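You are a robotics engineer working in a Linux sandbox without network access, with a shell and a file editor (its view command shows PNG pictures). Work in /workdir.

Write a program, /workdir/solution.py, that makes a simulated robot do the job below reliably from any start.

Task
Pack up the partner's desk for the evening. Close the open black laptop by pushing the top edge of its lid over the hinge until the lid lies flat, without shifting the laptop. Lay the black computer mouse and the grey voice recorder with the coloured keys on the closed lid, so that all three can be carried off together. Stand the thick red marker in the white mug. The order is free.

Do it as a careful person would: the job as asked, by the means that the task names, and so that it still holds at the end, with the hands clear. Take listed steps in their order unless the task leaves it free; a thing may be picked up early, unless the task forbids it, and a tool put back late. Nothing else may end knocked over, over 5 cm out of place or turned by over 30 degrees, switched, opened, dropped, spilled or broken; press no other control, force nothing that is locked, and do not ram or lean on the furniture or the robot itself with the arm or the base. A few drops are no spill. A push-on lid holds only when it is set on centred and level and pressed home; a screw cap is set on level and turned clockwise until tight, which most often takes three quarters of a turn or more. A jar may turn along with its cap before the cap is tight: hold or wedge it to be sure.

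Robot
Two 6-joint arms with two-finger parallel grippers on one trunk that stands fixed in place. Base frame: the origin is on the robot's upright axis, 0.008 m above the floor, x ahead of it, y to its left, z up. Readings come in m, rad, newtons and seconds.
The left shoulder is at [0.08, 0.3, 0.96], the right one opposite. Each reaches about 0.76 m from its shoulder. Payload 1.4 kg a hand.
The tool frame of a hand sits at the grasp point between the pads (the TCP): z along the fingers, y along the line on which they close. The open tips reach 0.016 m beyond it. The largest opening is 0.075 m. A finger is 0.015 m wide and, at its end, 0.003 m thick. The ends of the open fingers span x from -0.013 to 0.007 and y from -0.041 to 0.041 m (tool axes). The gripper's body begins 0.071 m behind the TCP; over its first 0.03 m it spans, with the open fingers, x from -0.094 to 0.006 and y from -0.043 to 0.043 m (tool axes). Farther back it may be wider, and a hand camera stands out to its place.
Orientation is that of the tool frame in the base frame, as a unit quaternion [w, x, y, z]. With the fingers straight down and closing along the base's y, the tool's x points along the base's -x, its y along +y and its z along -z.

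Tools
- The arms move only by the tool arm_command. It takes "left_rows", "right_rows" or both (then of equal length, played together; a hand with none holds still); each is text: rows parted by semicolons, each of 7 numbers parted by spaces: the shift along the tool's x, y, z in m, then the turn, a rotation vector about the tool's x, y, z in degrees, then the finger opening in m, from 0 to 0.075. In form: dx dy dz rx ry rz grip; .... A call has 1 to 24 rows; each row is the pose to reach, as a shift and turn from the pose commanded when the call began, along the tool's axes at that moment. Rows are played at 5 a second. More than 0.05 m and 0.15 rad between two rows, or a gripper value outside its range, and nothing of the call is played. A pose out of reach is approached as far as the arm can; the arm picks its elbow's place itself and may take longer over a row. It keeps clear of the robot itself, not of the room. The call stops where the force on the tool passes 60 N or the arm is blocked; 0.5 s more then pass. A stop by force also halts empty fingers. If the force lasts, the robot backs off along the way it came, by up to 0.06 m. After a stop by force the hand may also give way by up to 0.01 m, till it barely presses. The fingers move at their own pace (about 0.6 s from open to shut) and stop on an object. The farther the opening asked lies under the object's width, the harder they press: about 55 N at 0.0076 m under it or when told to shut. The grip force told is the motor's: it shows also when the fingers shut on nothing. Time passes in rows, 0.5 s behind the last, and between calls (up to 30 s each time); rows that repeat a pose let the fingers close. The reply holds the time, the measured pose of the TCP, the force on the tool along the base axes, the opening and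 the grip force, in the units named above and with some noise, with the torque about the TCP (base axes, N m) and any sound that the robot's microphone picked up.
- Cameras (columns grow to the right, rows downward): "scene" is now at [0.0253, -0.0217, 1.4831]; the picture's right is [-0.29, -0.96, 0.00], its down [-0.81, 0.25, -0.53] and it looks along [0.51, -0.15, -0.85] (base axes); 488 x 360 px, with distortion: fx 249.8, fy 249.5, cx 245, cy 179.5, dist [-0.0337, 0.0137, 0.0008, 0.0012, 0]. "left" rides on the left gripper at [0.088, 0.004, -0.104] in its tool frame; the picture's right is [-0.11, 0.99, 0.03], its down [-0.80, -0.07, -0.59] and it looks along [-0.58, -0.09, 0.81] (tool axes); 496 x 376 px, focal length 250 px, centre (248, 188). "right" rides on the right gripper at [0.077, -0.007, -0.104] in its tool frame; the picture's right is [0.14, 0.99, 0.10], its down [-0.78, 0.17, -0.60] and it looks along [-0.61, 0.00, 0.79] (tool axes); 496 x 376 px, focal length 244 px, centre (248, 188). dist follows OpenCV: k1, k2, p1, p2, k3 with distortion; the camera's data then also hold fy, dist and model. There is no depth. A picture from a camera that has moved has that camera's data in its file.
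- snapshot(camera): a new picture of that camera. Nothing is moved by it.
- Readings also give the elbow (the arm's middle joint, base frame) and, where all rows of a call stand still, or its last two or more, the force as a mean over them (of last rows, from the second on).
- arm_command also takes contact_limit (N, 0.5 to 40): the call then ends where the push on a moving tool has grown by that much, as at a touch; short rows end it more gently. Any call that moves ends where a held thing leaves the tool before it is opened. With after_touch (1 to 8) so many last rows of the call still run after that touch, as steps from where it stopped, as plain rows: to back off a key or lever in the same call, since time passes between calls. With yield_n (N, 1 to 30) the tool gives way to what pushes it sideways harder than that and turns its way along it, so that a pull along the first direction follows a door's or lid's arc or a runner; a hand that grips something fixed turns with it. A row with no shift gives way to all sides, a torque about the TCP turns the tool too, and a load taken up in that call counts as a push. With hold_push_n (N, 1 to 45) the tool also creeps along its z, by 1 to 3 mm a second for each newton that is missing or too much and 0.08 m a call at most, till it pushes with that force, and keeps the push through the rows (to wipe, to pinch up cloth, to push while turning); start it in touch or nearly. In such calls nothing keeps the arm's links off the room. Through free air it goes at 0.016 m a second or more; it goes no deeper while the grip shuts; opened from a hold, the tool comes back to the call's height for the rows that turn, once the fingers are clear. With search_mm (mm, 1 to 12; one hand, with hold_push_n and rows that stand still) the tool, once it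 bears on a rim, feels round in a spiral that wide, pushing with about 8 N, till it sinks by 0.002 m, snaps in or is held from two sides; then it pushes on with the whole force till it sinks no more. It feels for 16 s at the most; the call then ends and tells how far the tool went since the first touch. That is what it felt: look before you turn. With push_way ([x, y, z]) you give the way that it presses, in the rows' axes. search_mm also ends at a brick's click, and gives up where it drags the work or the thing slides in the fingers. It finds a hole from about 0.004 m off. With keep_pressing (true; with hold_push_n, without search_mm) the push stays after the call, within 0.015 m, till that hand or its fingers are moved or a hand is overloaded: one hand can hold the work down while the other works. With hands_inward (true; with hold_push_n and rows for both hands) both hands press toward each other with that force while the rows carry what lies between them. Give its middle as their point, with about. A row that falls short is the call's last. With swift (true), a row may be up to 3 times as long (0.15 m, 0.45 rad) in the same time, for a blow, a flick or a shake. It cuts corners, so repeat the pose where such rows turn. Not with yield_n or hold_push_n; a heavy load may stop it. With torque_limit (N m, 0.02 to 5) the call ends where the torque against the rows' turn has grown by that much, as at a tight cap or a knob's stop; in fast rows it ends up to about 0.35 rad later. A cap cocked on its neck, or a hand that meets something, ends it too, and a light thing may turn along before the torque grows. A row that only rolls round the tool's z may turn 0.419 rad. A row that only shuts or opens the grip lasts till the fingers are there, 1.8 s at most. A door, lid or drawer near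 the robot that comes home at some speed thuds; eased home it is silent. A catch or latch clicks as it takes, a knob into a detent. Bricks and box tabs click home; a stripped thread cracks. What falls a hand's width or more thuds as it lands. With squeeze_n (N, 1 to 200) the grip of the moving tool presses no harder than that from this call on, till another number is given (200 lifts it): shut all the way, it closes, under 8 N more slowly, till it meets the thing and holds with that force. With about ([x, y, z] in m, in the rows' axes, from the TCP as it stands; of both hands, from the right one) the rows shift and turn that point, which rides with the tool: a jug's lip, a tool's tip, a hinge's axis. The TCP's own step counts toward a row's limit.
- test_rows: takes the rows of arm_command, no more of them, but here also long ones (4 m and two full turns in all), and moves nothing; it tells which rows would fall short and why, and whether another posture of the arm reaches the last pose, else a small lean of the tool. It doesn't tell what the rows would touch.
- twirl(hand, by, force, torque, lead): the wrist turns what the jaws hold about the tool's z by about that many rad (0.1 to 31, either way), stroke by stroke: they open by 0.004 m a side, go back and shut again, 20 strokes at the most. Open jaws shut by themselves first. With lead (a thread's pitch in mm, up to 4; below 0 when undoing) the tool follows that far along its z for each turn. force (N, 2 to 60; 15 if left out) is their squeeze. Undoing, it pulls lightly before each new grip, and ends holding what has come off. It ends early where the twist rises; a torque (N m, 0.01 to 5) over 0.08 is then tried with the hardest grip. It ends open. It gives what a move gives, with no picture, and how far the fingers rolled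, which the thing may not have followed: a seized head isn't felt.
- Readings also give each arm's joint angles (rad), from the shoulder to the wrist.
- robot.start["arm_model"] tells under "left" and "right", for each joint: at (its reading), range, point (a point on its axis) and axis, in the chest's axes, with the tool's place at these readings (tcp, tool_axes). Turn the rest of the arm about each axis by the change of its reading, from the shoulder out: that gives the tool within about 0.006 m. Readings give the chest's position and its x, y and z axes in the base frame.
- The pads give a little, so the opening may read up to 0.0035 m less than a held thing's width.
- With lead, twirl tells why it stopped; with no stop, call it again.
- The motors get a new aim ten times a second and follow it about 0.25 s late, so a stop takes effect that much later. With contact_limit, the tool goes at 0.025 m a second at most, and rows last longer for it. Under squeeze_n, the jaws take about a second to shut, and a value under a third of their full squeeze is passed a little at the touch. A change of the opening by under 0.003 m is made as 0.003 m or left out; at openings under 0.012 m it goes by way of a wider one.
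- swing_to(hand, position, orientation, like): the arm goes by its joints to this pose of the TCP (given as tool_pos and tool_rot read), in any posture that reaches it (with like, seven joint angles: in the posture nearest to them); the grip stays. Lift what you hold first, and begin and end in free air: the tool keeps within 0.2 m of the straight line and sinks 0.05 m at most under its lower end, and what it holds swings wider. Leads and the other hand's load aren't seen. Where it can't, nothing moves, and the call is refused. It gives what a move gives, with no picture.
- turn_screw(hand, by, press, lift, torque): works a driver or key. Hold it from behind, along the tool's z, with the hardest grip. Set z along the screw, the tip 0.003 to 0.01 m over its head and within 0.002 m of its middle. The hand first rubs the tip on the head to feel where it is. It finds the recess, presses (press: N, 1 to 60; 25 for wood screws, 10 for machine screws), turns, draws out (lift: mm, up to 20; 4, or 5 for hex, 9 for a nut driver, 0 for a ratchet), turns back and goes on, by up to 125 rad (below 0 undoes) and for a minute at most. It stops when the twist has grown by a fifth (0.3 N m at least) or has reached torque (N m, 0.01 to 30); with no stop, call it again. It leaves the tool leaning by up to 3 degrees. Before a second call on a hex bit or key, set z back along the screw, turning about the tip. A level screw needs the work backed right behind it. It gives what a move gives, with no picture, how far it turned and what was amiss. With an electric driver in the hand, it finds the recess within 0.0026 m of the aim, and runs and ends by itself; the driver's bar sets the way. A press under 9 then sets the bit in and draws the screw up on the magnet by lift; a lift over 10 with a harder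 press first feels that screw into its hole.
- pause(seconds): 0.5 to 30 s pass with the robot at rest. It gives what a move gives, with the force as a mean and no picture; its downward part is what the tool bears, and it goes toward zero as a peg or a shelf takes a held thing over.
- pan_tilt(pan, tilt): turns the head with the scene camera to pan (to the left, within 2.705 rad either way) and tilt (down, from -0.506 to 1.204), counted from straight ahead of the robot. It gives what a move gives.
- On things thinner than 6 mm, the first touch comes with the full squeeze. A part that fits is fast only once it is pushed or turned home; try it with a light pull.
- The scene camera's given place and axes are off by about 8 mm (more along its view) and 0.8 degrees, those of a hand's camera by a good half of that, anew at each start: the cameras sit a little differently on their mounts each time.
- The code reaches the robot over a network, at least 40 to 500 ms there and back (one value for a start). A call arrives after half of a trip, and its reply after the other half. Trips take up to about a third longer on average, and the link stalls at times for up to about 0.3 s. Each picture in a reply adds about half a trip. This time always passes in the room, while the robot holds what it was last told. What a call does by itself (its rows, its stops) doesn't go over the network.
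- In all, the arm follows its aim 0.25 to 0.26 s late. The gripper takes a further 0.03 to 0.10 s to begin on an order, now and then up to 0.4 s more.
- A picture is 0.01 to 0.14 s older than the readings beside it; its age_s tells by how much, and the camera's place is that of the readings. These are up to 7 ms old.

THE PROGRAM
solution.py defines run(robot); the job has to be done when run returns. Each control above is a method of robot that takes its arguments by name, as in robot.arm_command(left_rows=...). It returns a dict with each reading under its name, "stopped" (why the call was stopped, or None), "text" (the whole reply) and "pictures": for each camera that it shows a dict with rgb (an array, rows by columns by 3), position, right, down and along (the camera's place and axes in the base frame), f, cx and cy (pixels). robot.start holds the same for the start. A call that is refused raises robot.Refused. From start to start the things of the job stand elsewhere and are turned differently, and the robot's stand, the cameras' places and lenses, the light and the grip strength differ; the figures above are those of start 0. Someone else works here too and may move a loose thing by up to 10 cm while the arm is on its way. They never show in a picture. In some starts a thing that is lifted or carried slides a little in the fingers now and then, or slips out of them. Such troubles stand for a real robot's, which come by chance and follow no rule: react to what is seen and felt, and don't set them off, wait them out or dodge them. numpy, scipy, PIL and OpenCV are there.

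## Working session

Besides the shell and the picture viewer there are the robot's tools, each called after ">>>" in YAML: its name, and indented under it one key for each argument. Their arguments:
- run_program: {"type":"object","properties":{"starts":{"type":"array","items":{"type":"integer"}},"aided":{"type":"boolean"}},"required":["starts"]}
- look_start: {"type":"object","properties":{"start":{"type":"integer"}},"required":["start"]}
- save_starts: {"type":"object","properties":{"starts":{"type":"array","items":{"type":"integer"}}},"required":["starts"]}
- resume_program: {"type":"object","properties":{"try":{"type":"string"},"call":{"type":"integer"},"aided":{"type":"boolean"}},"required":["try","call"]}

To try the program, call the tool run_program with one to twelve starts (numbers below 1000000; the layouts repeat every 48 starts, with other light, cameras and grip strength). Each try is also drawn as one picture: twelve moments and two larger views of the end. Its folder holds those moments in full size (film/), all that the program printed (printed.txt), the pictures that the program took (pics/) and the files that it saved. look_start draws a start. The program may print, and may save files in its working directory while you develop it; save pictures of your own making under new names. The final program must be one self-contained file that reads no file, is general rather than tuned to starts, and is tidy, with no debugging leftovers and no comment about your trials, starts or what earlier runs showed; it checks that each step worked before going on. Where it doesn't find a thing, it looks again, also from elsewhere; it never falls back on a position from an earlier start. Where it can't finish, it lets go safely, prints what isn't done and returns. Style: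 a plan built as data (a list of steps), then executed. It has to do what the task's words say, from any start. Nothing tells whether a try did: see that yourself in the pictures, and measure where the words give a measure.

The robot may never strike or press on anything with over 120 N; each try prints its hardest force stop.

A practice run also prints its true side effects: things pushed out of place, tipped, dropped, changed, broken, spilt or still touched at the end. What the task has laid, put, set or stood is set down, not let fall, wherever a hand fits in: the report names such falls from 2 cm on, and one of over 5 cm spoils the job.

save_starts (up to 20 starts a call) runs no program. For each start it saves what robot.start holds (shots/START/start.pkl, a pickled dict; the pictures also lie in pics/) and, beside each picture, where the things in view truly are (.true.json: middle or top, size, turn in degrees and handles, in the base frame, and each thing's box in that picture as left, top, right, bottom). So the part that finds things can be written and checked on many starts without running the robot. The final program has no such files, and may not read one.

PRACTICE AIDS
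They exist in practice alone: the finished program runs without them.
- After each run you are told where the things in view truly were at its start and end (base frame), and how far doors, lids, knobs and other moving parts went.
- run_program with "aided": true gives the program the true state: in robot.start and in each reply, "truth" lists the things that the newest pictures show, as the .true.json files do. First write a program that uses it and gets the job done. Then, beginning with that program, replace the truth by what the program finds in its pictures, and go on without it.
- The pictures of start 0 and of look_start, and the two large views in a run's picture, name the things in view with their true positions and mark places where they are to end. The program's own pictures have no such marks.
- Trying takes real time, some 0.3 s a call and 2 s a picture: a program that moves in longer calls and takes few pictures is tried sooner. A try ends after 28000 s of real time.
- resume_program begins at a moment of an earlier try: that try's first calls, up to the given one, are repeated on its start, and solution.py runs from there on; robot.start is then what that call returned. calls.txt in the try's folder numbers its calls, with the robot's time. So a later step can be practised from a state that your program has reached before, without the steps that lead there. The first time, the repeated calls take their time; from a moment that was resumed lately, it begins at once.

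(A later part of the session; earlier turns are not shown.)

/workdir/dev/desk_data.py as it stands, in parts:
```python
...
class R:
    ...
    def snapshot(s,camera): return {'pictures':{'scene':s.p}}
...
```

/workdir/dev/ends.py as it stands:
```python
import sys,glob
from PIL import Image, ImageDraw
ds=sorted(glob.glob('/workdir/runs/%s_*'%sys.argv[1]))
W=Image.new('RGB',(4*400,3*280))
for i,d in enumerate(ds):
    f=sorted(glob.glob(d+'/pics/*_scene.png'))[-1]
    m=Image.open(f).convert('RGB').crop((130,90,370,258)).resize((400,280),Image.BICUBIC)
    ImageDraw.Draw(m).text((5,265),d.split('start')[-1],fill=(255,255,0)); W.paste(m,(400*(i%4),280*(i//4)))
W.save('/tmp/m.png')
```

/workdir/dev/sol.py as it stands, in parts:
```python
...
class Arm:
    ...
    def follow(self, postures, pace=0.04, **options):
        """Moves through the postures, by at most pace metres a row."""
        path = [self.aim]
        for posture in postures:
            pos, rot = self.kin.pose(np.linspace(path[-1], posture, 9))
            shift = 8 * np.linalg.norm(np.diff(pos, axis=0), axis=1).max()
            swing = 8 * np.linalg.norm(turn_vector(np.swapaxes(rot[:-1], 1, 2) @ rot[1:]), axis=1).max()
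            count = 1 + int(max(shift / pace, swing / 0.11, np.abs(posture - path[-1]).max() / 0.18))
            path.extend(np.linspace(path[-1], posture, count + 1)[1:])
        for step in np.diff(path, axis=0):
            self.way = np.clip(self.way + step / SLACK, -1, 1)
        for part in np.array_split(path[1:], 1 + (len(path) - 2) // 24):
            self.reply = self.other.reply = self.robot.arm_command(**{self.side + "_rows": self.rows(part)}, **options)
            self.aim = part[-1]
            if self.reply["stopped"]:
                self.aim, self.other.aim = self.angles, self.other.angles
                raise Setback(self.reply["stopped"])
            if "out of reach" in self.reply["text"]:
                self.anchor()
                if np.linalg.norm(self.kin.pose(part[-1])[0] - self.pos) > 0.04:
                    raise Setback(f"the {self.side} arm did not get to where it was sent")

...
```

View /tmp/m.png

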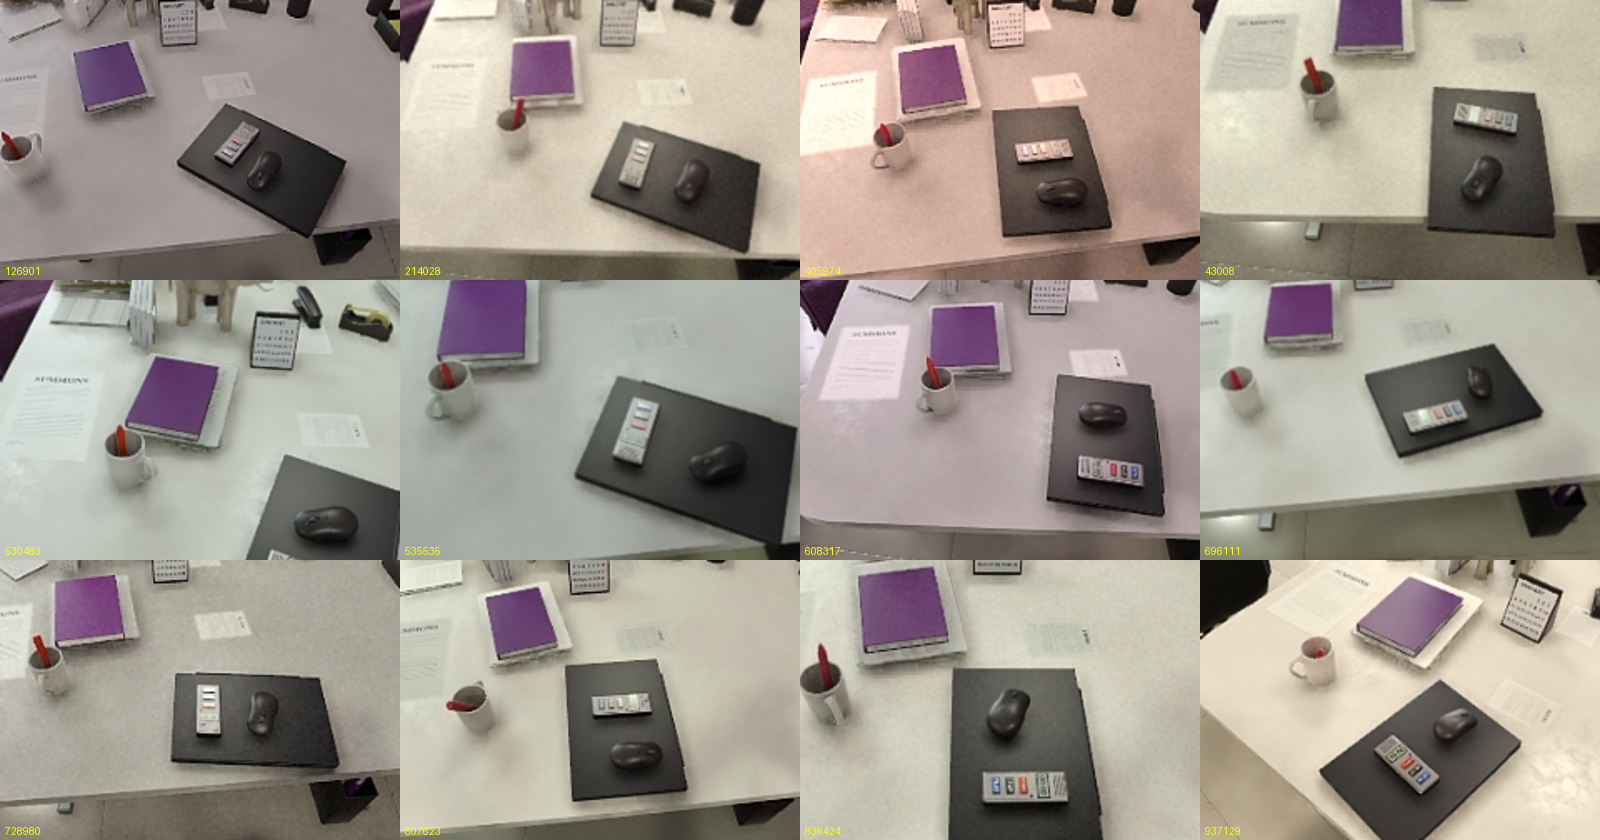

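>>> run_program:
  starts: [180107,358325,660434,878853,144557,867582,682478,77200,804153,761892,30018,675667]

```text
start 180107: the program ran to its end; ended at 355 s after 274 calls; force stops 0; side effects: none; picture: runs/067_start180107/film.png
truly, at the start (base frame, m): partner laptop lid middle [0.518, -0.283, 0.889], turned to 105.0 degrees (shut 0.0, open 105.0); computer mouse middle [0.63, 0.132, 0.772], turned -54.0 degrees; partner laptop middle [0.534, -0.13, 0.76], turned 174.0 degrees; voice recorder middle [0.452, 0.116, 0.764], turned -88.0 degrees; marker middle [0.37, 0.278, 0.762], turned -104.0 degrees; mug middle [0.496, 0.362, 0.8], turned 108.0 degrees; voice recorder play key middle [0.404, 0.115, 0.777], slid to -0.0 (shut 0.0, open 0.002); voice recorder stop key middle [0.426, 0.115, 0.777], slid to -0.0 (shut 0.0, open 0.002); voice recorder record key middle [0.448, 0.116, 0.777], slid to -0.0 (shut 0.0, open 0.002); partner laptop power key middle [0.376, -0.211, 0.765], slid to -0.0 (shut 0.0, open 0.002); partner laptop print key middle [0.381, -0.158, 0.766], slid to -0.0 (shut 0.0, open 0.002); summons sheet middle [0.733, 0.536, 0.753], its own corners [[0.564, 0.602, 0.754], [0.614, 0.398, 0.754], [0.902, 0.469, 0.753], [0.852, 0.673, 0.753]], 100% lying open; mobile phone middle [0.634, -0.751, 0.757], turned -79.0 degrees
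truly, at the end (base frame, m): partner laptop lid middle [0.534, -0.128, 0.774], turned to -0.0 degrees (shut 0.0, open 105.0); computer mouse middle [0.454, -0.118, 0.797], turned 171.0 degrees; partner laptop middle [0.534, -0.129, 0.76], turned 174.0 degrees; voice recorder middle [0.587, -0.127, 0.788], turned -21.0 degrees; marker middle [0.503, 0.342, 0.829], turned 103.0 degrees; mug middle [0.497, 0.363, 0.8], turned 108.0 degrees
truly, parts that move: partner laptop lid turns from 0 (shut) to 105 (open) degrees: 105 at the start, -0 to 105 on the way, -0 at the end; voice recorder play key slides from 0 (shut) to 2 (open) mm: -0 at the start, -0 to -0 on the way, -0 at the end; voice recorder stop key slides from 0 (shut) to 2 (open) mm: -0 at the start, -0 to -0 on the way, -0 at the end; voice recorder record key slides from 0 (shut) to 2 (open) mm: -0 at the start, -0 to -0 on the way, -0 at the end; partner laptop power key slides from 0 (shut) to 2 (open) mm: -0 at the start, -0 to -0 on the way, -0 at the end; partner laptop print key slides from 0 (shut) to 2 (open) mm: -0 at the start, -0 to -0 on the way, -0 at the end
The desk is packed up.

start 358325: the program ran to its end; ended at 621 s after 399 calls; force stops 0; side effects: none; picture: runs/067_start358325/film.png
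truly, at the start (base frame, m): partner laptop lid middle [0.597, -0.277, 0.893], turned to 102.3 degrees (shut 0.0, open 105.0); computer mouse middle [0.67, 0.046, 0.771], turned 107.0 degrees; partner laptop middle [0.457, -0.231, 0.761], turned -108.0 degrees; voice recorder middle [0.478, 0.068, 0.765], turned 14.0 degrees; marker middle [0.557, 0.281, 0.763], turned 158.0 degrees; mug middle [0.667, 0.185, 0.801], turned -84.0 degrees; partner laptop print key middle [0.452, -0.387, 0.768], slid to -0.0 (shut 0.0, open 0.002); partner laptop power key middle [0.503, -0.403, 0.768], slid to -0.0 (shut 0.0, open 0.002); voice recorder record key middle [0.479, 0.065, 0.778], slid to -0.0 (shut 0.0, open 0.002); voice recorder stop key middle [0.484, 0.043, 0.778], slid to -0.0 (shut 0.0, open 0.002); voice recorder play key middle [0.49, 0.022, 0.778], slid to -0.0 (shut 0.0, open 0.002)
truly, at the end (base frame, m): partner laptop lid middle [0.456, -0.231, 0.775], turned to -0.0 degrees (shut 0.0, open 105.0); computer mouse middle [0.441, -0.28, 0.796], turned 43.0 degrees; partner laptop middle [0.457, -0.231, 0.761], turned -108.0 degrees; voice recorder middle [0.487, -0.159, 0.789], turned 41.0 degrees; marker middle [0.683, 0.207, 0.823], turned -171.0 degrees; mug middle [0.674, 0.187, 0.801], turned -89.0 degrees; voice recorder stop key middle [0.504, -0.179, 0.802], slid to -0.0 (shut 0.0, open 0.002); voice recorder play key middle [0.518, -0.196, 0.802], slid to -0.0 (shut 0.0, open 0.002); voice recorder record key middle [0.49, -0.162, 0.802], slid to -0.0 (shut 0.0, open 0.002)
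truly, parts that move: partner laptop lid turns from 0 (shut) to 105 (open) degrees: 102.3 at the start, -0 to 102.3 on the way, -0 at the end; partner laptop print key slides from 0 (shut) to 2 (open) mm: -0 at the start, -0 to -0 on the way, -0 at the end; partner laptop power key slides from 0 (shut) to 2 (open) mm: -0 at the start, -0 to -0 on the way, -0 at the end; voice recorder record key slides from 0 (shut) to 2 (open) mm: -0 at the start, -0 to -0 on the way, -0 at the end; voice recorder stop key slides from 0 (shut) to 2 (open) mm: -0 at the start, -0 to -0 on the way, -0 at the end; voice recorder play key slides from 0 (shut) to 2 (open) mm: -0 at the start, -0 to -0 on the way, -0 at the end
Setback: the right arm did not get to where it was sent
Setback: stopped in row 1 (left hand): the held thing left the tool; the commanded pose is now the measured one
The desk is packed up.

start 660434: the program ran to its end; ended at 590 s after 413 calls; force stops 0; side effects: desk mug was pushed out of place; picture: runs/067_start660434/film.png
truly, at the start (base frame, m): partner laptop lid middle [0.515, -0.251, 0.894], turned to 104.7 degrees (shut 0.0, open 105.0); computer mouse middle [0.642, 0.13, 0.775], turned -171.0 degrees; partner laptop middle [0.664, -0.223, 0.764], turned 101.0 degrees; voice recorder middle [0.464, 0.117, 0.767], turned 85.0 degrees; marker middle [0.509, 0.232, 0.765], turned -73.0 degrees; mug middle [0.605, 0.26, 0.804], turned 138.0 degrees; voice recorder record key middle [0.468, 0.117, 0.78], slid to -0.0 (shut 0.0, open 0.002); voice recorder stop key middle [0.49, 0.115, 0.78], slid to -0.0 (shut 0.0, open 0.002); voice recorder play key middle [0.512, 0.113, 0.78], slid to -0.0 (shut 0.0, open 0.002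)
truly, at the end (base frame, m): partner laptop lid middle [0.668, -0.22, 0.778], turned to -0.0 degrees (shut 0.0, open 105.0); computer mouse middle [0.655, -0.16, 0.8], turned -76.0 degrees; partner laptop middle [0.667, -0.22, 0.764], turned 99.0 degrees; voice recorder middle [0.68, -0.288, 0.792], turned 99.0 degrees; marker middle [0.489, 0.194, 0.832], turned -79.0 degrees; mug middle [0.482, 0.207, 0.804], turned 128.0 degrees
truly, parts that move: partner laptop lid turns from 0 (shut) to 105 (open) degrees: 104.7 at the start, -0 to 104.7 on the way, -0 at the end; voice recorder record key slides from 0 (shut) to 2 (open) mm: -0 at the start, -0 to -0 on the way, -0 at the end; voice recorder stop key slides from 0 (shut) to 2 (open) mm: -0 at the start, -0 to -0 on the way, -0 at the end; voice recorder play key slides from 0 (shut) to 2 (open) mm: -0 at the start, -0 to -0 on the way, -0 at the end; partner laptop print key slides from 0 (shut) to 2 (open) mm: -0 at the start, -0 to -0 on the way, -0 at the end
Setback: the fingers slipped off the lid
The desk is packed up.

start 878853: the program ran to its end; ended at 406 s after 254 calls; force stops 0; side effects: none; picture: runs/067_start878853/film.png
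truly, at the start (base frame, m): partner laptop lid middle [0.693, -0.198, 0.883], turned to 105.0 degrees (shut 0.0, open 105.0); computer mouse middle [0.633, 0.208, 0.765], turned -70.0 degrees; partner laptop middle [0.576, -0.099, 0.753], turned -130.0 degrees; voice recorder middle [0.478, 0.187, 0.757], turned -105.0 degrees; marker middle [0.492, 0.392, 0.755], turned -179.0 degrees; mug middle [0.631, 0.365, 0.793], turned 101.0 degrees; voice recorder play key middle [0.432, 0.2, 0.77], slid to -0.0 (shut 0.0, open 0.002); voice recorder stop key middle [0.453, 0.194, 0.77], slid to -0.0 (shut 0.0, open 0.002); voice recorder record key middle [0.474, 0.188, 0.77], slid to -0.0 (shut 0.0, open 0.002); partner laptop print key middle [0.513, -0.241, 0.76], slid to -0.0 (shut 0.0, open 0.002); partner laptop power key middle [0.553, -0.275, 0.76], slid to -0.0 (shut 0.0, open 0.002)
truly, at the end (base frame, m): partner laptop lid middle [0.575, -0.098, 0.767], turned to -0.0 degrees (shut 0.0, open 105.0); computer mouse middle [0.497, -0.166, 0.79], turned -123.0 degrees; partner laptop middle [0.576, -0.099, 0.753], turned -130.0 degrees; voice recorder middle [0.595, -0.078, 0.781], turned -128.0 degrees; marker middle [0.629, 0.351, 0.815], turned 140.0 degrees; mug middle [0.633, 0.363, 0.793], turned 101.0 degrees
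truly, parts that move: partner laptop lid turns from 0 (shut) to 105 (open) degrees: 105 at the start, -0 to 105 on the way, -0 at the end; voice recorder play key slides from 0 (shut) to 2 (open) mm: -0 at the start, -0 to -0 on the way, -0 at the end; voice recorder stop key slides from 0 (shut) to 2 (open) mm: -0 at the start, -0 to -0 on the way, -0 at the end; voice recorder record key slides from 0 (shut) to 2 (open) mm: -0 at the start, -0 to -0 on the way, -0 at the end; partner laptop print key slides from 0 (shut) to 2 (open) mm: -0 at the start, -0 to -0 on the way, -0 at the end; partner laptop power key slides from 0 (shut) to 2 (open) mm: -0 at the start, -0 to -0 on the way, -0 at the end
The desk is packed up.

start 144557: the program ran to its end; ended at 369 s after 294 calls; force stops 0; side effects: none; picture: runs/067_start144557/film.png
truly, at the start (base frame, m): partner laptop lid middle [0.518, -0.396, 0.892], turned to 105.0 degrees (shut 0.0, open 105.0); computer mouse middle [0.611, 0.072, 0.774], turned 163.0 degrees; partner laptop middle [0.518, -0.243, 0.762], turned -180.0 degrees; voice recorder middle [0.461, 0.123, 0.766], turned 169.0 degrees; marker middle [0.481, 0.337, 0.764], turned -116.0 degrees; mug middle [0.622, 0.19, 0.802], turned 23.0 degrees; voice recorder play key middle [0.47, 0.17, 0.779], slid to -0.0 (shut 0.0, open 0.002); voice recorder stop key middle [0.466, 0.149, 0.779], slid to -0.0 (shut 0.0, open 0.002); voice recorder record key middle [0.462, 0.127, 0.779], slid to -0.0 (shut 0.0, open 0.002); partner laptop power key middle [0.369, -0.34, 0.769], slid to -0.0 (shut 0.0, open 0.002); partner laptop print key middle [0.369, -0.286, 0.769], slid to -0.0 (shut 0.0, open 0.002); mobile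 phone middle [0.453, -0.837, 0.76], turned -92.0 degrees
truly, at the end (base frame, m): partner laptop lid middle [0.518, -0.242, 0.776], turned to -0.0 degrees (shut 0.0, open 105.0); computer mouse middle [0.563, -0.229, 0.799], turned 29.0 degrees; partner laptop middle [0.518, -0.243, 0.762], turned -180.0 degrees; voice recorder middle [0.42, -0.244, 0.79], turned 180.0 degrees; marker middle [0.609, 0.188, 0.831], turned -170.0 degrees; mug middle [0.625, 0.19, 0.802], turned 23.0 degrees; voice recorder record key middle [0.42, -0.24, 0.803], slid to -0.0 (shut 0.0, open 0.002); voice recorder stop key middle [0.42, -0.218, 0.803], slid to -0.0 (shut 0.0, open 0.002); voice recorder play key middle [0.42, -0.196, 0.803], slid to -0.0 (shut 0.0, open 0.002)
truly, parts that move: partner laptop lid turns from 0 (shut) to 105 (open) degrees: 105 at the start, -0 to 105 on the way, -0 at the end; voice recorder play key slides from 0 (shut) to 2 (open) mm: -0 at the start, -0 to -0 on the way, -0 at the end; voice recorder stop key slides from 0 (shut) to 2 (open) mm: -0 at the start, -0 to -0 on the way, -0 at the end; voice recorder record key slides from 0 (shut) to 2 (open) mm: -0 at the start, -0 to -0 on the way, -0 at the end; partner laptop power key slides from 0 (shut) to 2 (open) mm: -0 at the start, -0 to -0 on the way, -0 at the end; partner laptop print key slides from 0 (shut) to 2 (open) mm: -0 at the start, -0 to -0 on the way, -0 at the end
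Setback: the mouse is no longer where it was seen
The desk is packed up.

start 867582: the program ran to its end; ended at 360 s after 337 calls; force stops 0; side effects: none; picture: runs/067_start867582/film.png
truly, at the start (base frame, m): partner laptop lid middle [0.611, -0.257, 0.885], turned to 105.0 degrees (shut 0.0, open 105.0); computer mouse middle [0.676, 0.112, 0.766], turned -158.0 degrees; partner laptop middle [0.588, -0.106, 0.755], turned -171.0 degrees; voice recorder middle [0.549, 0.114, 0.758], turned -160.0 degrees; marker middle [0.531, 0.259, 0.756], turned 30.0 degrees; mug middle [0.536, 0.365, 0.795], turned 77.0 degrees; partner laptop power key middle [0.455, -0.224, 0.761], slid to -0.0 (shut 0.0, open 0.002); partner laptop print key middle [0.447, -0.172, 0.761], slid to -0.0 (shut 0.0, open 0.002); voice recorder play key middle [0.533, 0.16, 0.771], slid to -0.0 (shut 0.0, open 0.002); voice recorder stop key middle [0.54, 0.139, 0.771], slid to -0.0 (shut 0.0, open 0.002); voice recorder record key middle [0.547, 0.118, 0.771], slid to -0.0 (shut 0.0, open 0.002); summons sheet middle [0.771, 0.486, 0.747], its own corners [[0.605, 0.56, 0.748], [0.646, 0.354, 0.748], [0.937, 0.411, 0.748], [0.897, 0.617, 0.747]], 100% lying open
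truly, at the end (base frame, m): partner laptop lid middle [0.587, -0.105, 0.769], turned to -0.0 degrees (shut 0.0, open 105.0); computer mouse middle [0.615, -0.087, 0.79], turned -155.0 degrees; partner laptop middle [0.588, -0.106, 0.755], turned -171.0 degrees; voice recorder middle [0.518, -0.124, 0.783], turned -143.0 degrees; marker middle [0.533, 0.361, 0.817], turned -38.0 degrees; mug middle [0.543, 0.37, 0.795], turned 78.0 degrees
truly, parts that move: partner laptop lid turns from 0 (shut) to 105 (open) degrees: 105 at the start, -0 to 105 on the way, -0 at the end; partner laptop power key slides from 0 (shut) to 2 (open) mm: -0 at the start, -0 to -0 on the way, -0 at the end; partner laptop print key slides from 0 (shut) to 2 (open) mm: -0 at the start, -0 to -0 on the way, -0 at the end; voice recorder play key slides from 0 (shut) to 2 (open) mm: -0 at the start, -0 to -0 on the way, -0 at the end; voice recorder stop key slides from 0 (shut) to 2 (open) mm: -0 at the start, -0 to -0 on the way, -0 at the end; voice recorder record key slides from 0 (shut) to 2 (open) mm: -0 at the start, -0 to -0 on the way, -0 at the end
The desk is packed up.

start 682478: the program ran to its end; ended at 318 s after 259 calls; force stops 0; side effects: none; picture: runs/067_start682478/film.png
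truly, at the start (base frame, m): partner laptop lid middle [0.556, -0.285, 0.895], turned to 105.0 degrees (shut 0.0, open 105.0); computer mouse middle [0.603, 0.098, 0.775], turned 167.0 degrees; partner laptop middle [0.568, -0.133, 0.765], turned 175.0 degrees; voice recorder middle [0.498, 0.094, 0.768], turned -6.0 degrees; marker middle [0.495, 0.25, 0.766], turned 87.0 degrees; mug middle [0.626, 0.25, 0.805], turned -166.0 degrees; partner laptop power key middle [0.411, -0.218, 0.772], slid to -0.0 (shut 0.0, open 0.002); voice recorder record key middle [0.498, 0.09, 0.781], slid to -0.0 (shut 0.0, open 0.002); partner laptop print key middle [0.416, -0.164, 0.772], slid to -0.0 (shut 0.0, open 0.002); voice recorder stop key middle [0.496, 0.068, 0.781], slid to -0.0 (shut 0.0, open 0.002); voice recorder play key middle [0.494, 0.046, 0.781], slid to -0.0 (shut 0.0, open 0.002); summons sheet middle [0.786, 0.444, 0.758], its own corners [[0.625, 0.529, 0.758], [0.652, 0.321, 0.758], [0.947, 0.359, 0.758], [0.92, 0.568, 0.758]], 100% lying open
truly, at the end (base frame, m): partner laptop lid middle [0.568, -0.132, 0.779], turned to -0.0 degrees (shut 0.0, open 105.0); computer mouse middle [0.471, -0.127, 0.8], turned 178.0 degrees; partner laptop middle [0.568, -0.133, 0.765], turned 175.0 degrees; voice recorder middle [0.619, -0.137, 0.793], turned -49.0 degrees; marker middle [0.641, 0.256, 0.834], turned -154.0 degrees; mug middle [0.629, 0.25, 0.805], turned -166.0 degrees
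truly, parts that move: partner laptop lid turns from 0 (shut) to 105 (open) degrees: 105 at the start, -0 to 105 on the way, -0 at the end; partner laptop power key slides from 0 (shut) to 2 (open) mm: -0 at the start, -0 to -0 on the way, -0 at the end; voice recorder record key slides from 0 (shut) to 2 (open) mm: -0 at the start, -0 to -0 on the way, -0 at the end; partner laptop print key slides from 0 (shut) to 2 (open) mm: -0 at the start, -0 to -0 on the way, -0 at the end; voice recorder stop key slides from 0 (shut) to 2 (open) mm: -0 at the start, -0 to -0 on the way, -0 at the end; voice recorder play key slides from 0 (shut) to 2 (open) mm: -0 at the start, -0 to -0 on the way, -0 at the end
The desk is packed up.

start 77200: the program ran to its end; ended at 498 s after 333 calls; force stops 0; side effects: none; picture: runs/067_start77200/film.png
truly, at the start (base frame, m): partner laptop lid middle [0.669, -0.204, 0.881], turned to 105.0 degrees (shut 0.0, open 105.0); computer mouse middle [0.607, 0.12, 0.762], turned 174.0 degrees; partner laptop middle [0.517, -0.194, 0.751], turned -94.0 degrees; voice recorder middle [0.425, 0.215, 0.755], turned -172.0 degrees; marker middle [0.396, 0.359, 0.753], turned -28.0 degrees; mug middle [0.546, 0.306, 0.791], turned 110.0 degrees; voice recorder play key middle [0.418, 0.262, 0.767], slid to -0.0 (shut 0.0, open 0.002); voice recorder stop key middle [0.421, 0.24, 0.767], slid to -0.0 (shut 0.0, open 0.002); voice recorder record key middle [0.424, 0.219, 0.767], slid to -0.0 (shut 0.0, open 0.002); partner laptop print key middle [0.55, -0.346, 0.758], slid to -0.0 (shut 0.0, open 0.002); partner laptop power key middle [0.603, -0.35, 0.758], slid to -0.0 (shut 0.0, open 0.002); summons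 sheet middle [0.761, 0.52, 0.744], its own corners [[0.599, 0.602, 0.744], [0.63, 0.394, 0.744], [0.924, 0.439, 0.744], [0.892, 0.646, 0.744]], 100% lying open; court diary middle [0.825, 0.208, 0.784], turned -72.0 degrees
truly, at the end (base frame, m): partner laptop lid middle [0.516, -0.194, 0.765], turned to -0.0 degrees (shut 0.0, open 105.0); computer mouse middle [0.515, -0.254, 0.786], turned 42.0 degrees; partner laptop middle [0.517, -0.194, 0.751], turned -94.0 degrees; voice recorder middle [0.53, -0.112, 0.779], turned -124.0 degrees; marker middle [0.556, 0.276, 0.813], turned 93.0 degrees; mug middle [0.55, 0.303, 0.791], turned 110.0 degrees
truly, parts that move: partner laptop lid turns from 0 (shut) to 105 (open) degrees: 105 at the start, -0 to 105 on the way, -0 at the end; voice recorder play key slides from 0 (shut) to 2 (open) mm: -0 at the start, -0 to -0 on the way, -0 at the end; voice recorder stop key slides from 0 (shut) to 2 (open) mm: -0 at the start, -0 to -0 on the way, -0 at the end; voice recorder record key slides from 0 (shut) to 2 (open) mm: -0 at the start, -0 to -0 on the way, -0 at the end; partner laptop print key slides from 0 (shut) to 2 (open) mm: -0 at the start, -0 to -0 on the way, -0 at the end; partner laptop power key slides from 0 (shut) to 2 (open) mm: -0 at the start, -0 to -0 on the way, -0 at the end
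The desk is packed up.

start 804153: the program ran to its end; ended at 365 s after 292 calls; force stops 0; side effects: none; picture: runs/067_start804153/film.png
truly, at the start (base frame, m): partner laptop lid middle [0.582, -0.206, 0.881], turned to 105.0 degrees (shut 0.0, open 105.0); computer mouse middle [0.643, 0.152, 0.762], turned 75.0 degrees; partner laptop middle [0.585, -0.054, 0.751], turned 179.0 degrees; voice recorder middle [0.477, 0.182, 0.755], turned 10.0 degrees; marker middle [0.443, 0.379, 0.753], turned 77.0 degrees; mug middle [0.526, 0.36, 0.791], turned -150.0 degrees; voice recorder record key middle [0.478, 0.178, 0.768], slid to -0.0 (shut 0.0, open 0.002); partner laptop power key middle [0.434, -0.148, 0.758], slid to -0.0 (shut 0.0, open 0.002); voice recorder stop key middle [0.482, 0.156, 0.768], slid to -0.0 (shut 0.0, open 0.002); voice recorder play key middle [0.485, 0.134, 0.768], slid to -0.0 (shut 0.0, open 0.002); partner laptop print key middle [0.435, -0.094, 0.758], slid to -0.0 (shut 0.0, open 0.002)
truly, at the end (base frame, m): partner laptop lid middle [0.585, -0.053, 0.765], turned to -0.0 degrees (shut 0.0, open 105.0); computer mouse middle [0.618, -0.042, 0.786], turned 65.0 degrees; partner laptop middle [0.585, -0.054, 0.751], turned 179.0 degrees; voice recorder middle [0.485, -0.059, 0.779], turned -2.0 degrees; marker middle [0.537, 0.357, 0.82], turned 60.0 degrees; mug middle [0.532, 0.36, 0.791], turned -149.0 degrees
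truly, parts that move: partner laptop lid turns from 0 (shut) to 105 (open) degrees: 105 at the start, -0 to 105 on the way, -0 at the end; voice recorder record key slides from 0 (shut) to 2 (open) mm: -0 at the start, -0 to -0 on the way, -0 at the end; partner laptop power key slides from 0 (shut) to 2 (open) mm: -0 at the start, -0 to -0 on the way, -0 at the end; voice recorder stop key slides from 0 (shut) to 2 (open) mm: -0 at the start, -0 to -0 on the way, -0 at the end; voice recorder play key slides from 0 (shut) to 2 (open) mm: -0 at the start, -0 to -0 on the way, -0 at the end; partner laptop print key slides from 0 (shut) to 2 (open) mm: -0 at the start, -0 to -0 on the way, -0 at the end
Setback: stopped in row 9 (left hand): the held thing left the tool; the commanded pose is now the measured one
The desk is packed up.

start 761892: the program ran to its end; ended at 394 s after 251 calls; force stops 0; side effects: none; picture: runs/067_start761892/film.png
truly, at the start (base frame, m): partner laptop lid middle [0.58, -0.213, 0.89], turned to 105.0 degrees (shut 0.0, open 105.0); computer mouse middle [0.492, 0.131, 0.772], turned 6.0 degrees; partner laptop middle [0.525, -0.07, 0.76], turned -159.0 degrees; voice recorder middle [0.375, 0.093, 0.763], turned -83.0 degrees; marker middle [0.357, 0.326, 0.761], turned -17.0 degrees; mug middle [0.518, 0.297, 0.8], turned 175.0 degrees; partner laptop power key middle [0.42, -0.214, 0.767], slid to -0.0 (shut 0.0, open 0.002); partner laptop print key middle [0.401, -0.164, 0.767], slid to -0.0 (shut 0.0, open 0.002); voice recorder record key middle [0.371, 0.092, 0.776], slid to -0.0 (shut 0.0, open 0.002); voice recorder stop key middle [0.349, 0.09, 0.776], slid to -0.0 (shut 0.0, open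 0.002); voice recorder play key middle [0.328, 0.087, 0.776], slid to -0.0 (shut 0.0, open 0.002); summons sheet middle [0.684, 0.521, 0.753], its own corners [[0.514, 0.584, 0.753], [0.568, 0.382, 0.753], [0.855, 0.458, 0.753], [0.801, 0.661, 0.753]], 100% lying open; court diary middle [0.818, 0.21, 0.791], turned -65.0 degrees
truly, at the end (base frame, m): partner laptop lid middle [0.525, -0.069, 0.774], turned to -0.0 degrees (shut 0.0, open 105.0); computer mouse middle [0.431, -0.107, 0.796], turned 20.0 degrees; partner laptop middle [0.525, -0.07, 0.76], turned -159.0 degrees; voice recorder middle [0.571, -0.057, 0.788], turned -31.0 degrees; marker middle [0.536, 0.299, 0.828], turned 80.0 degrees; mug middle [0.52, 0.295, 0.8], turned 175.0 degrees
truly, parts that move: partner laptop lid turns from 0 (shut) to 105 (open) degrees: 105 at the start, -0 to 105 on the way, -0 at the end; partner laptop power key slides from 0 (shut) to 2 (open) mm: -0 at the start, -0 to -0 on the way, -0 at the end; partner laptop print key slides from 0 (shut) to 2 (open) mm: -0 at the start, -0 to -0 on the way, -0 at the end; voice recorder record key slides from 0 (shut) to 2 (open) mm: -0 at the start, -0 to -0 on the way, -0 at the end; voice recorder stop key slides from 0 (shut) to 2 (open) mm: -0 at the start, -0 to -0 on the way, -0 at the end; voice recorder play key slides from 0 (shut) to 2 (open) mm: -0 at the start, -0 to -0 on the way, -0 at the end
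The desk is packed up.

start 30018: the program ran to its end; ended at 446 s after 316 calls; force stops 0; side effects: none; picture: runs/067_start30018/film.png
truly, at the start (base frame, m): partner laptop lid middle [0.582, -0.452, 0.884], turned to 105.0 degrees (shut 0.0, open 105.0); computer mouse middle [0.635, 0.104, 0.766], turned -173.0 degrees; partner laptop middle [0.566, -0.3, 0.754], turned -174.0 degrees; voice recorder middle [0.474, 0.084, 0.758], turned 102.0 degrees; marker middle [0.441, 0.219, 0.756], turned -54.0 degrees; mug middle [0.586, 0.319, 0.794], turned 72.0 degrees; partner laptop power key middle [0.427, -0.411, 0.761], slid to -0.0 (shut 0.0, open 0.002); voice recorder record key middle [0.478, 0.084, 0.771], slid to -0.0 (shut 0.0, open 0.002); voice recorder stop key middle [0.5, 0.089, 0.771], slid to -0.0 (shut 0.0, open 0.002); voice recorder play key middle [0.521, 0.094, 0.771], slid to -0.0 (shut 0.0, open 0.002); partner laptop print key middle [0.422, -0.358, 0.761], slid to -0.0 (shut 0.0, open 0.002); mobile phone middle [0.528, -0.858, 0.751], turned -87.0 degrees; summons sheet middle [0.806, 0.403, 0.747], its own corners [[0.648, 0.492, 0.747], [0.669, 0.283, 0.747], [0.964, 0.314, 0.747], [0.943, 0.522, 0.747]], 100% lying open
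truly, at the end (base frame, m): partner laptop lid middle [0.566, -0.299, 0.768], turned to -0.0 degrees (shut 0.0, open 105.0); computer mouse middle [0.463, -0.312, 0.791], turned 4.0 degrees; partner laptop middle [0.566, -0.3, 0.754], turned -174.0 degrees; voice recorder middle [0.618, -0.294, 0.782], turned 141.0 degrees; marker middle [0.569, 0.297, 0.823], turned -29.0 degrees; mug middle [0.593, 0.32, 0.794], turned 73.0 degrees
truly, parts that move: partner laptop lid turns from 0 (shut) to 105 (open) degrees: 105 at the start, -0 to 105 on the way, -0 at the end; partner laptop power key slides from 0 (shut) to 2 (open) mm: -0 at the start, -0 to -0 on the way, -0 at the end; voice recorder record key slides from 0 (shut) to 2 (open) mm: -0 at the start, -0 to -0 on the way, -0 at the end; voice recorder stop key slides from 0 (shut) to 2 (open) mm: -0 at the start, -0 to -0 on the way, -0 at the end; voice recorder play key slides from 0 (shut) to 2 (open) mm: -0 at the start, -0 to -0 on the way, -0 at the end; partner laptop print key slides from 0 (shut) to 2 (open) mm: -0 at the start, -0 to -0 on the way, -0 at the end
Setback: the mouse is no longer where it was seen
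Setback: stopped in row 9 (right hand): the held thing left the tool; the commanded pose is now the measured one
The desk is packed up.

start 675667: the program ran to its end; ended at 400 s after 303 calls; force stops 0; side effects: none; picture: runs/067_start675667/film.png
truly, at the start (base frame, m): partner laptop lid middle [0.498, -0.405, 0.887], turned to 103.9 degrees (shut 0.0, open 105.0); computer mouse middle [0.757, -0.02, 0.768], turned -4.0 degrees; partner laptop middle [0.642, -0.361, 0.756], turned 107.0 degrees; voice recorder middle [0.564, -0.034, 0.759], turned 70.0 degrees; marker middle [0.539, 0.241, 0.757], turned 68.0 degrees; mug middle [0.647, 0.152, 0.796], turned -17.0 degrees; voice recorder record key middle [0.567, -0.035, 0.772], slid to -0.0 (shut 0.0, open 0.002); voice recorder stop key middle [0.588, -0.043, 0.772], slid to -0.0 (shut 0.0, open 0.002); voice recorder play key middle [0.609, -0.05, 0.772], slid to -0.0 (shut 0.0, open 0.002)
truly, at the end (base frame, m): partner laptop lid middle [0.643, -0.36, 0.77], turned to -0.0 degrees (shut 0.0, open 105.0); computer mouse middle [0.587, -0.296, 0.793], turned -21.0 degrees; partner laptop middle [0.642, -0.361, 0.756], turned 107.0 degrees; voice recorder middle [0.665, -0.469, 0.784], turned 108.0 degrees; marker middle [0.634, 0.148, 0.818], turned 112.0 degrees; mug middle [0.648, 0.152, 0.796], turned -17.0 degrees
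truly, parts that move: partner laptop lid turns from 0 (shut) to 105 (open) degrees: 103.9 at the start, -0 to 104 on the way, -0 at the end; voice recorder record key slides from 0 (shut) to 2 (open) mm: -0 at the start, -0 to -0 on the way, -0 at the end; voice recorder stop key slides from 0 (shut) to 2 (open) mm: -0 at the start, -0 to -0 on the way, -0 at the end; voice recorder play key slides from 0 (shut) to 2 (open) mm: -0 at the start, -0 to -0 on the way, -0 at the end; partner laptop print key slides from 0 (shut) to 2 (open) mm: -0 at the start, -0 to -0 on the way, -0 at the end
The desk is packed up.
```

```bash
cd /workdir; sed -i 's/crop((130,90,370,258))/crop((110,80,400,283))/' dev/ends.py; python3 dev/ends.py 067; cmp solution.py dev/final_065.py && echo unchanged; grep -n -i -E 'open\(|pickle|debug|truth|trial' solution.py
```

```text
unchanged
626:            def misfit(trial):
627:                return trust * dot(trial, trial) - np.mean(self.evidence(guess.varied(trial @ doubts), blur) / ideal)
```

View /tmp/m.png

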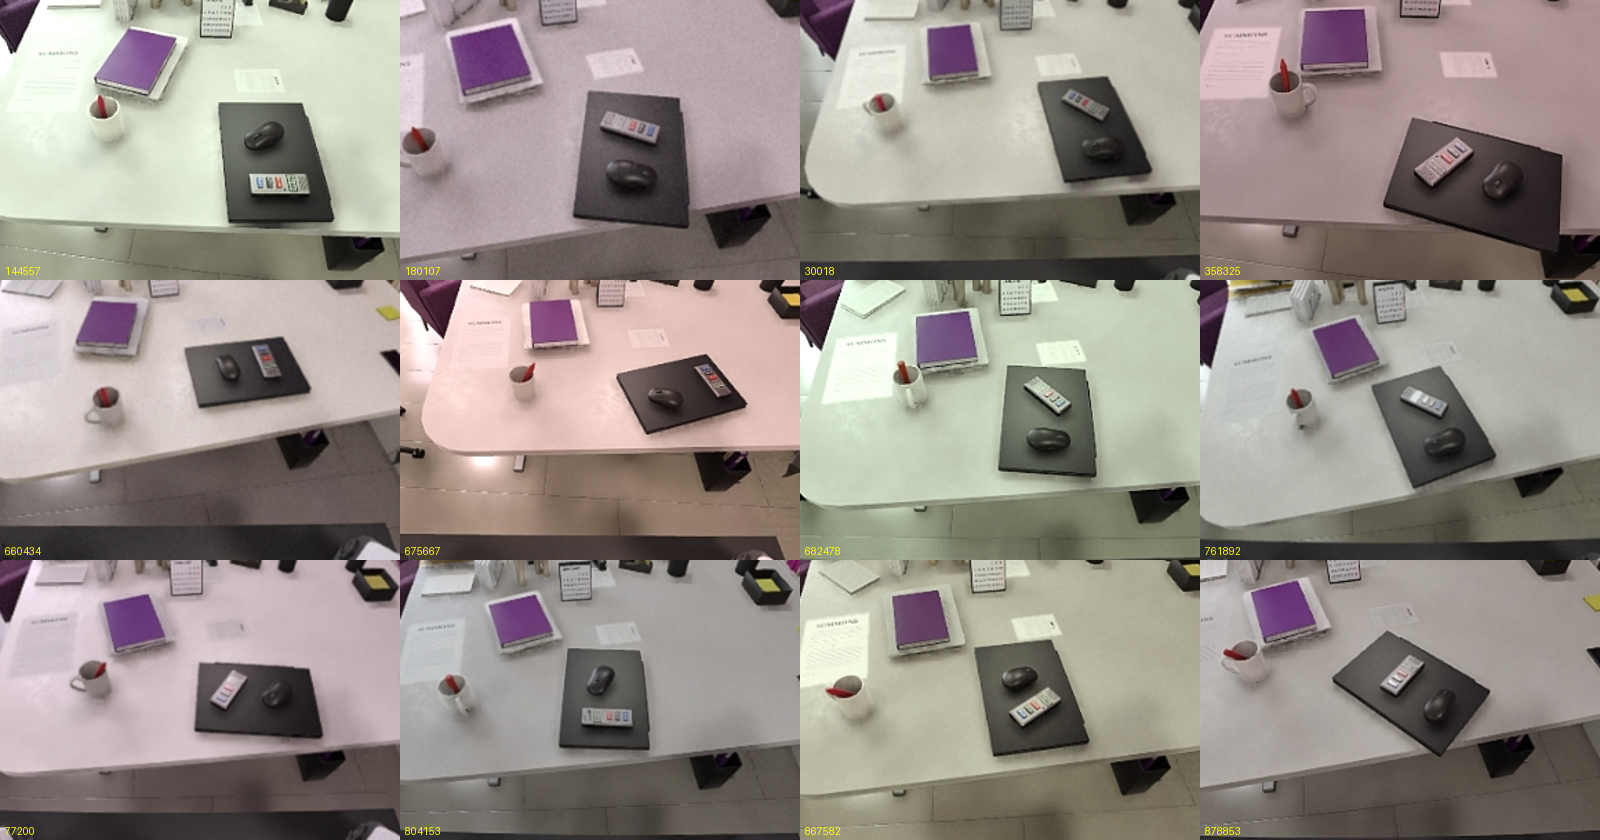

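```bash
cd /workdir; tail -32 runs/067_start660434/calls.txt | sed 's/arm_command/a/' | tr '\n' ';'; python3 - <<'E'
import glob
from PIL import Image, ImageDraw
fs=sorted(glob.glob('/workdir/runs/067_start660434/pics/*_scene.png'))[-3:]
W=Image.new('RGB',(3*400,400))
for i,f in enumerate(fs):
    m=Image.open(f).convert('RGB').crop((90,70,270,250)).resize((400,400),Image.BICUBIC)
    ImageDraw.Draw(m).text((5,5),f.split('/')[-1],fill=(255,255,0)); W.paste(m,(400*i,0))
W.save('/tmp/m.png')
E
```

```text
382 551.9 s a;383 553.0 s a;384 553.3 s snapshot;385 555.2 s a;386 556.4 s a;387 557.3 s a;388 558.3 s a;389 559.3 s a;390 560.3 s a;391 561.2 s a;392 562.2 s a;393 563.2 s a;394 564.2 s a;395 565.2 s a;396 566.2 s a;397 567.2 s a;398 568.1 s a;399 569.1 s a;400 570.1 s a;401 571.0 s a;402 572.0 s a;403 573.0 s a;404 574.0 s a;405 575.0 s a;406 576.0 s a;407 576.9 s a;408 577.9 s a;409 579.5 s a;410 581.2 s a;411 585.4 s a;412 589.5 s a;413 589.8 s snapshot;
```

View /tmp/m.png

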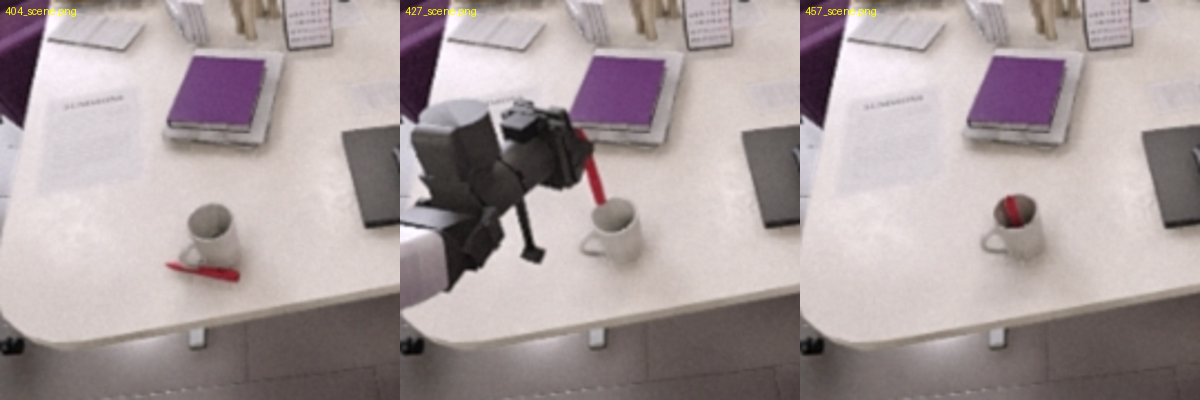

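```bash
cd /workdir; grep snapshot runs/067_start660434/calls.txt | awk '{printf "%s@%s ",$1,$2}'; echo; ls runs/067_start660434/pics | grep png | tr '\n' ' '; python3 - <<'E'
import glob
from PIL import Image, ImageDraw
fs=sorted(glob.glob('/workdir/runs/067_start660434/pics/*_scene.png'))[3:-2]
W=Image.new('RGB',(4*330,2*220))
for i,f in enumerate(fs[-8:]):
    m=Image.open(f).convert('RGB').crop((110,80,350,240)).resize((330,220),Image.BICUBIC)
    ImageDraw.Draw(m).text((5,205),f.split('/')[-1],fill=(255,0,0)); W.paste(m,(330*(i%4),220*(i//4)))
W.save('/tmp/m.png')
E
```

```text
6@11.4 9@22.4 16@28.6 23@45.8 30@52.2 34@61.0 103@154.7 144@212.3 204@284.9 254@341.3 258@355.2 260@357.4 262@359.4 292@402.6 298@421.1 300@423.2 302@424.9 320@453.4 327@470.1 330@472.8 333@475.6 362@516.4 366@529.4 368@531.3 370@532.8 384@553.3 413@589.8 
000_left.png 000_right.png 000_scene.png 008_scene.png 012_left.png 020_scene.png 029_right.png 038_scene.png 043_scene.png 125_scene.png 171_scene.png 236_scene.png 289_scene.png 293_right.png 295_right.png 297_right.png 330_scene.png 336_left.png 338_left.png 341_left.png 360_scene.png 367_right.png 370_right.png 373_right.png 404_scene.png 408_left.png 410_left.png 412_left.png 427_scene.png 457_scene.png 
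```

View /tmp/m.png

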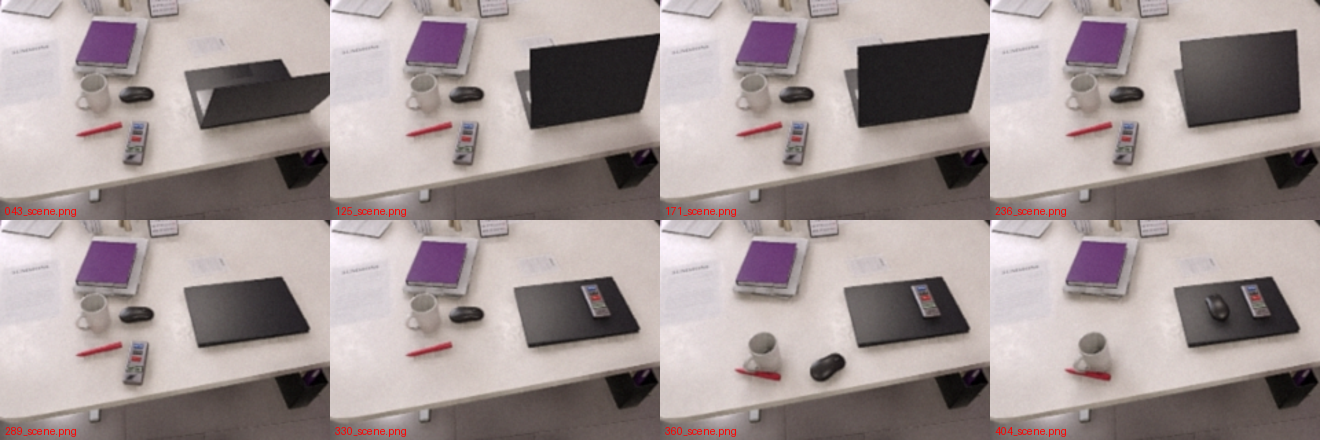

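```bash
cd /workdir; sed -n 292,320p runs/067_start660434/calls.txt | sed 's/arm_command/a/' | tr '\n' ';'; cat > solution.py <<'E'
def run(robot):
    s=robot.start
    print(s['left_tool_pos'],s['left_tool_rot'],s['left_width'],s['left_force'])
    robot.snapshot(camera='scene')
    robot.snapshot(camera='left')
    robot.snapshot(camera='right')
E
```

```text
292 402.6 s snapshot;293 408.8 s a;294 413.7 s a;295 418.7 s a;296 419.7 s a;297 420.9 s a;298 421.1 s snapshot;299 422.9 s a;300 423.2 s snapshot;301 424.6 s a;302 424.9 s snapshot;303 427.0 s a;304 428.3 s a;305 429.3 s a;306 430.3 s a;307 431.2 s a;308 432.2 s a;309 433.1 s a;310 434.1 s a;311 435.1 s a;312 436.0 s a;313 437.0 s a;314 437.9 s a;315 439.1 s a;316 440.5 s a;317 445.8 s a;318 447.6 s a;319 453.2 s a;320 453.4 s snapshot;
```

>>> resume_program:
  try: "067_start660434"
  call: 311

```text
start 660434: the program ran to its end; ended at 436 s after 3 calls; force stops 0; side effects: the hand isn't clear of partner mouse; picture: runs/068_start660434/film.png
truly, at the start (base frame, m): partner laptop lid middle [0.515, -0.251, 0.894], turned to 104.7 degrees (shut 0.0, open 105.0); computer mouse middle [0.642, 0.13, 0.775], turned -171.0 degrees; partner laptop middle [0.664, -0.223, 0.764], turned 101.0 degrees; voice recorder middle [0.464, 0.117, 0.767], turned 85.0 degrees; marker middle [0.509, 0.232, 0.765], turned -73.0 degrees; mug middle [0.605, 0.26, 0.804], turned 138.0 degrees; voice recorder record key middle [0.468, 0.117, 0.78], slid to -0.0 (shut 0.0, open 0.002); voice recorder stop key middle [0.49, 0.115, 0.78], slid to -0.0 (shut 0.0, open 0.002); voice recorder play key middle [0.512, 0.113, 0.78], slid to -0.0 (shut 0.0, open 0.002)
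truly, at the end (base frame, m): partner laptop lid middle [0.668, -0.22, 0.778], turned to -0.0 degrees (shut 0.0, open 105.0); computer mouse middle [0.642, 0.13, 0.775], turned -171.0 degrees; partner laptop middle [0.667, -0.22, 0.764], turned 99.0 degrees; voice recorder middle [0.68, -0.288, 0.792], turned 99.0 degrees; marker middle [0.509, 0.232, 0.765], turned -73.0 degrees; mug middle [0.605, 0.26, 0.804], turned 138.0 degrees; court diary middle [0.864, 0.247, 0.798], turned -95.0 degrees; paper stack middle [0.893, 0.238, 0.771], turned -95.0 degrees; costs sheet middle [0.905, -0.118, 0.757], its own corners [[0.937, -0.034, 0.757], [0.836, -0.06, 0.757], [0.873, -0.203, 0.757], [0.975, -0.177, 0.757]], 100% lying open; summons sheet middle [0.77, 0.52, 0.757], its own corners [[0.599, 0.584, 0.757], [0.653, 0.381, 0.757], [0.94, 0.456, 0.757], [0.886, 0.659, 0.757]], 100% lying open; voice recorder stop key middle [0.706, -0.284, 0.805], slid to -0.0 (shut 0.0, open 0.002); voice recorder record key middle [0.684, -0.288, 0.805], slid to -0.0 (shut 0.0, open 0.002); voice recorder play key middle [0.728, -0.281, 0.805], slid to -0.0 (shut 0.0, open 0.002)
truly, parts that move: partner laptop lid turns from 0 (shut) to 105 (open) degrees: 104.7 at the start, -0 to 104.7 on the way, -0 at the end; voice recorder record key slides from 0 (shut) to 2 (open) mm: -0 at the start, -0 to -0 on the way, -0 at the end; voice recorder stop key slides from 0 (shut) to 2 (open) mm: -0 at the start, -0 to -0 on the way, -0 at the end; voice recorder play key slides from 0 (shut) to 2 (open) mm: -0 at the start, -0 to -0 on the way, -0 at the end
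[0.6443, 0.1425, 0.8096] [0.221, 0.681, 0.691, 0.098] 0.0 [1.9, 0.4, 1.8]
```

```bash
cd /workdir; cp dev/final_065.py solution.py; python3 - <<'E'
import glob
from PIL import Image
d=sorted(glob.glob('/workdir/runs/*'))[-1]; print(d)
W=Image.new('RGB',(564+496,376))
W.paste(Image.open(sorted(glob.glob(d+'/pics/*_scene.png'))[-1]).convert('RGB').crop((110,90,290,210)).resize((564,376),Image.BICUBIC),(0,0))
W.paste(Image.open(sorted(glob.glob(d+'/pics/*_left.png'))[-1]),(564,0))
W.save('/tmp/m.png')
E
```

```text
/workdir/runs/068_start660434
```

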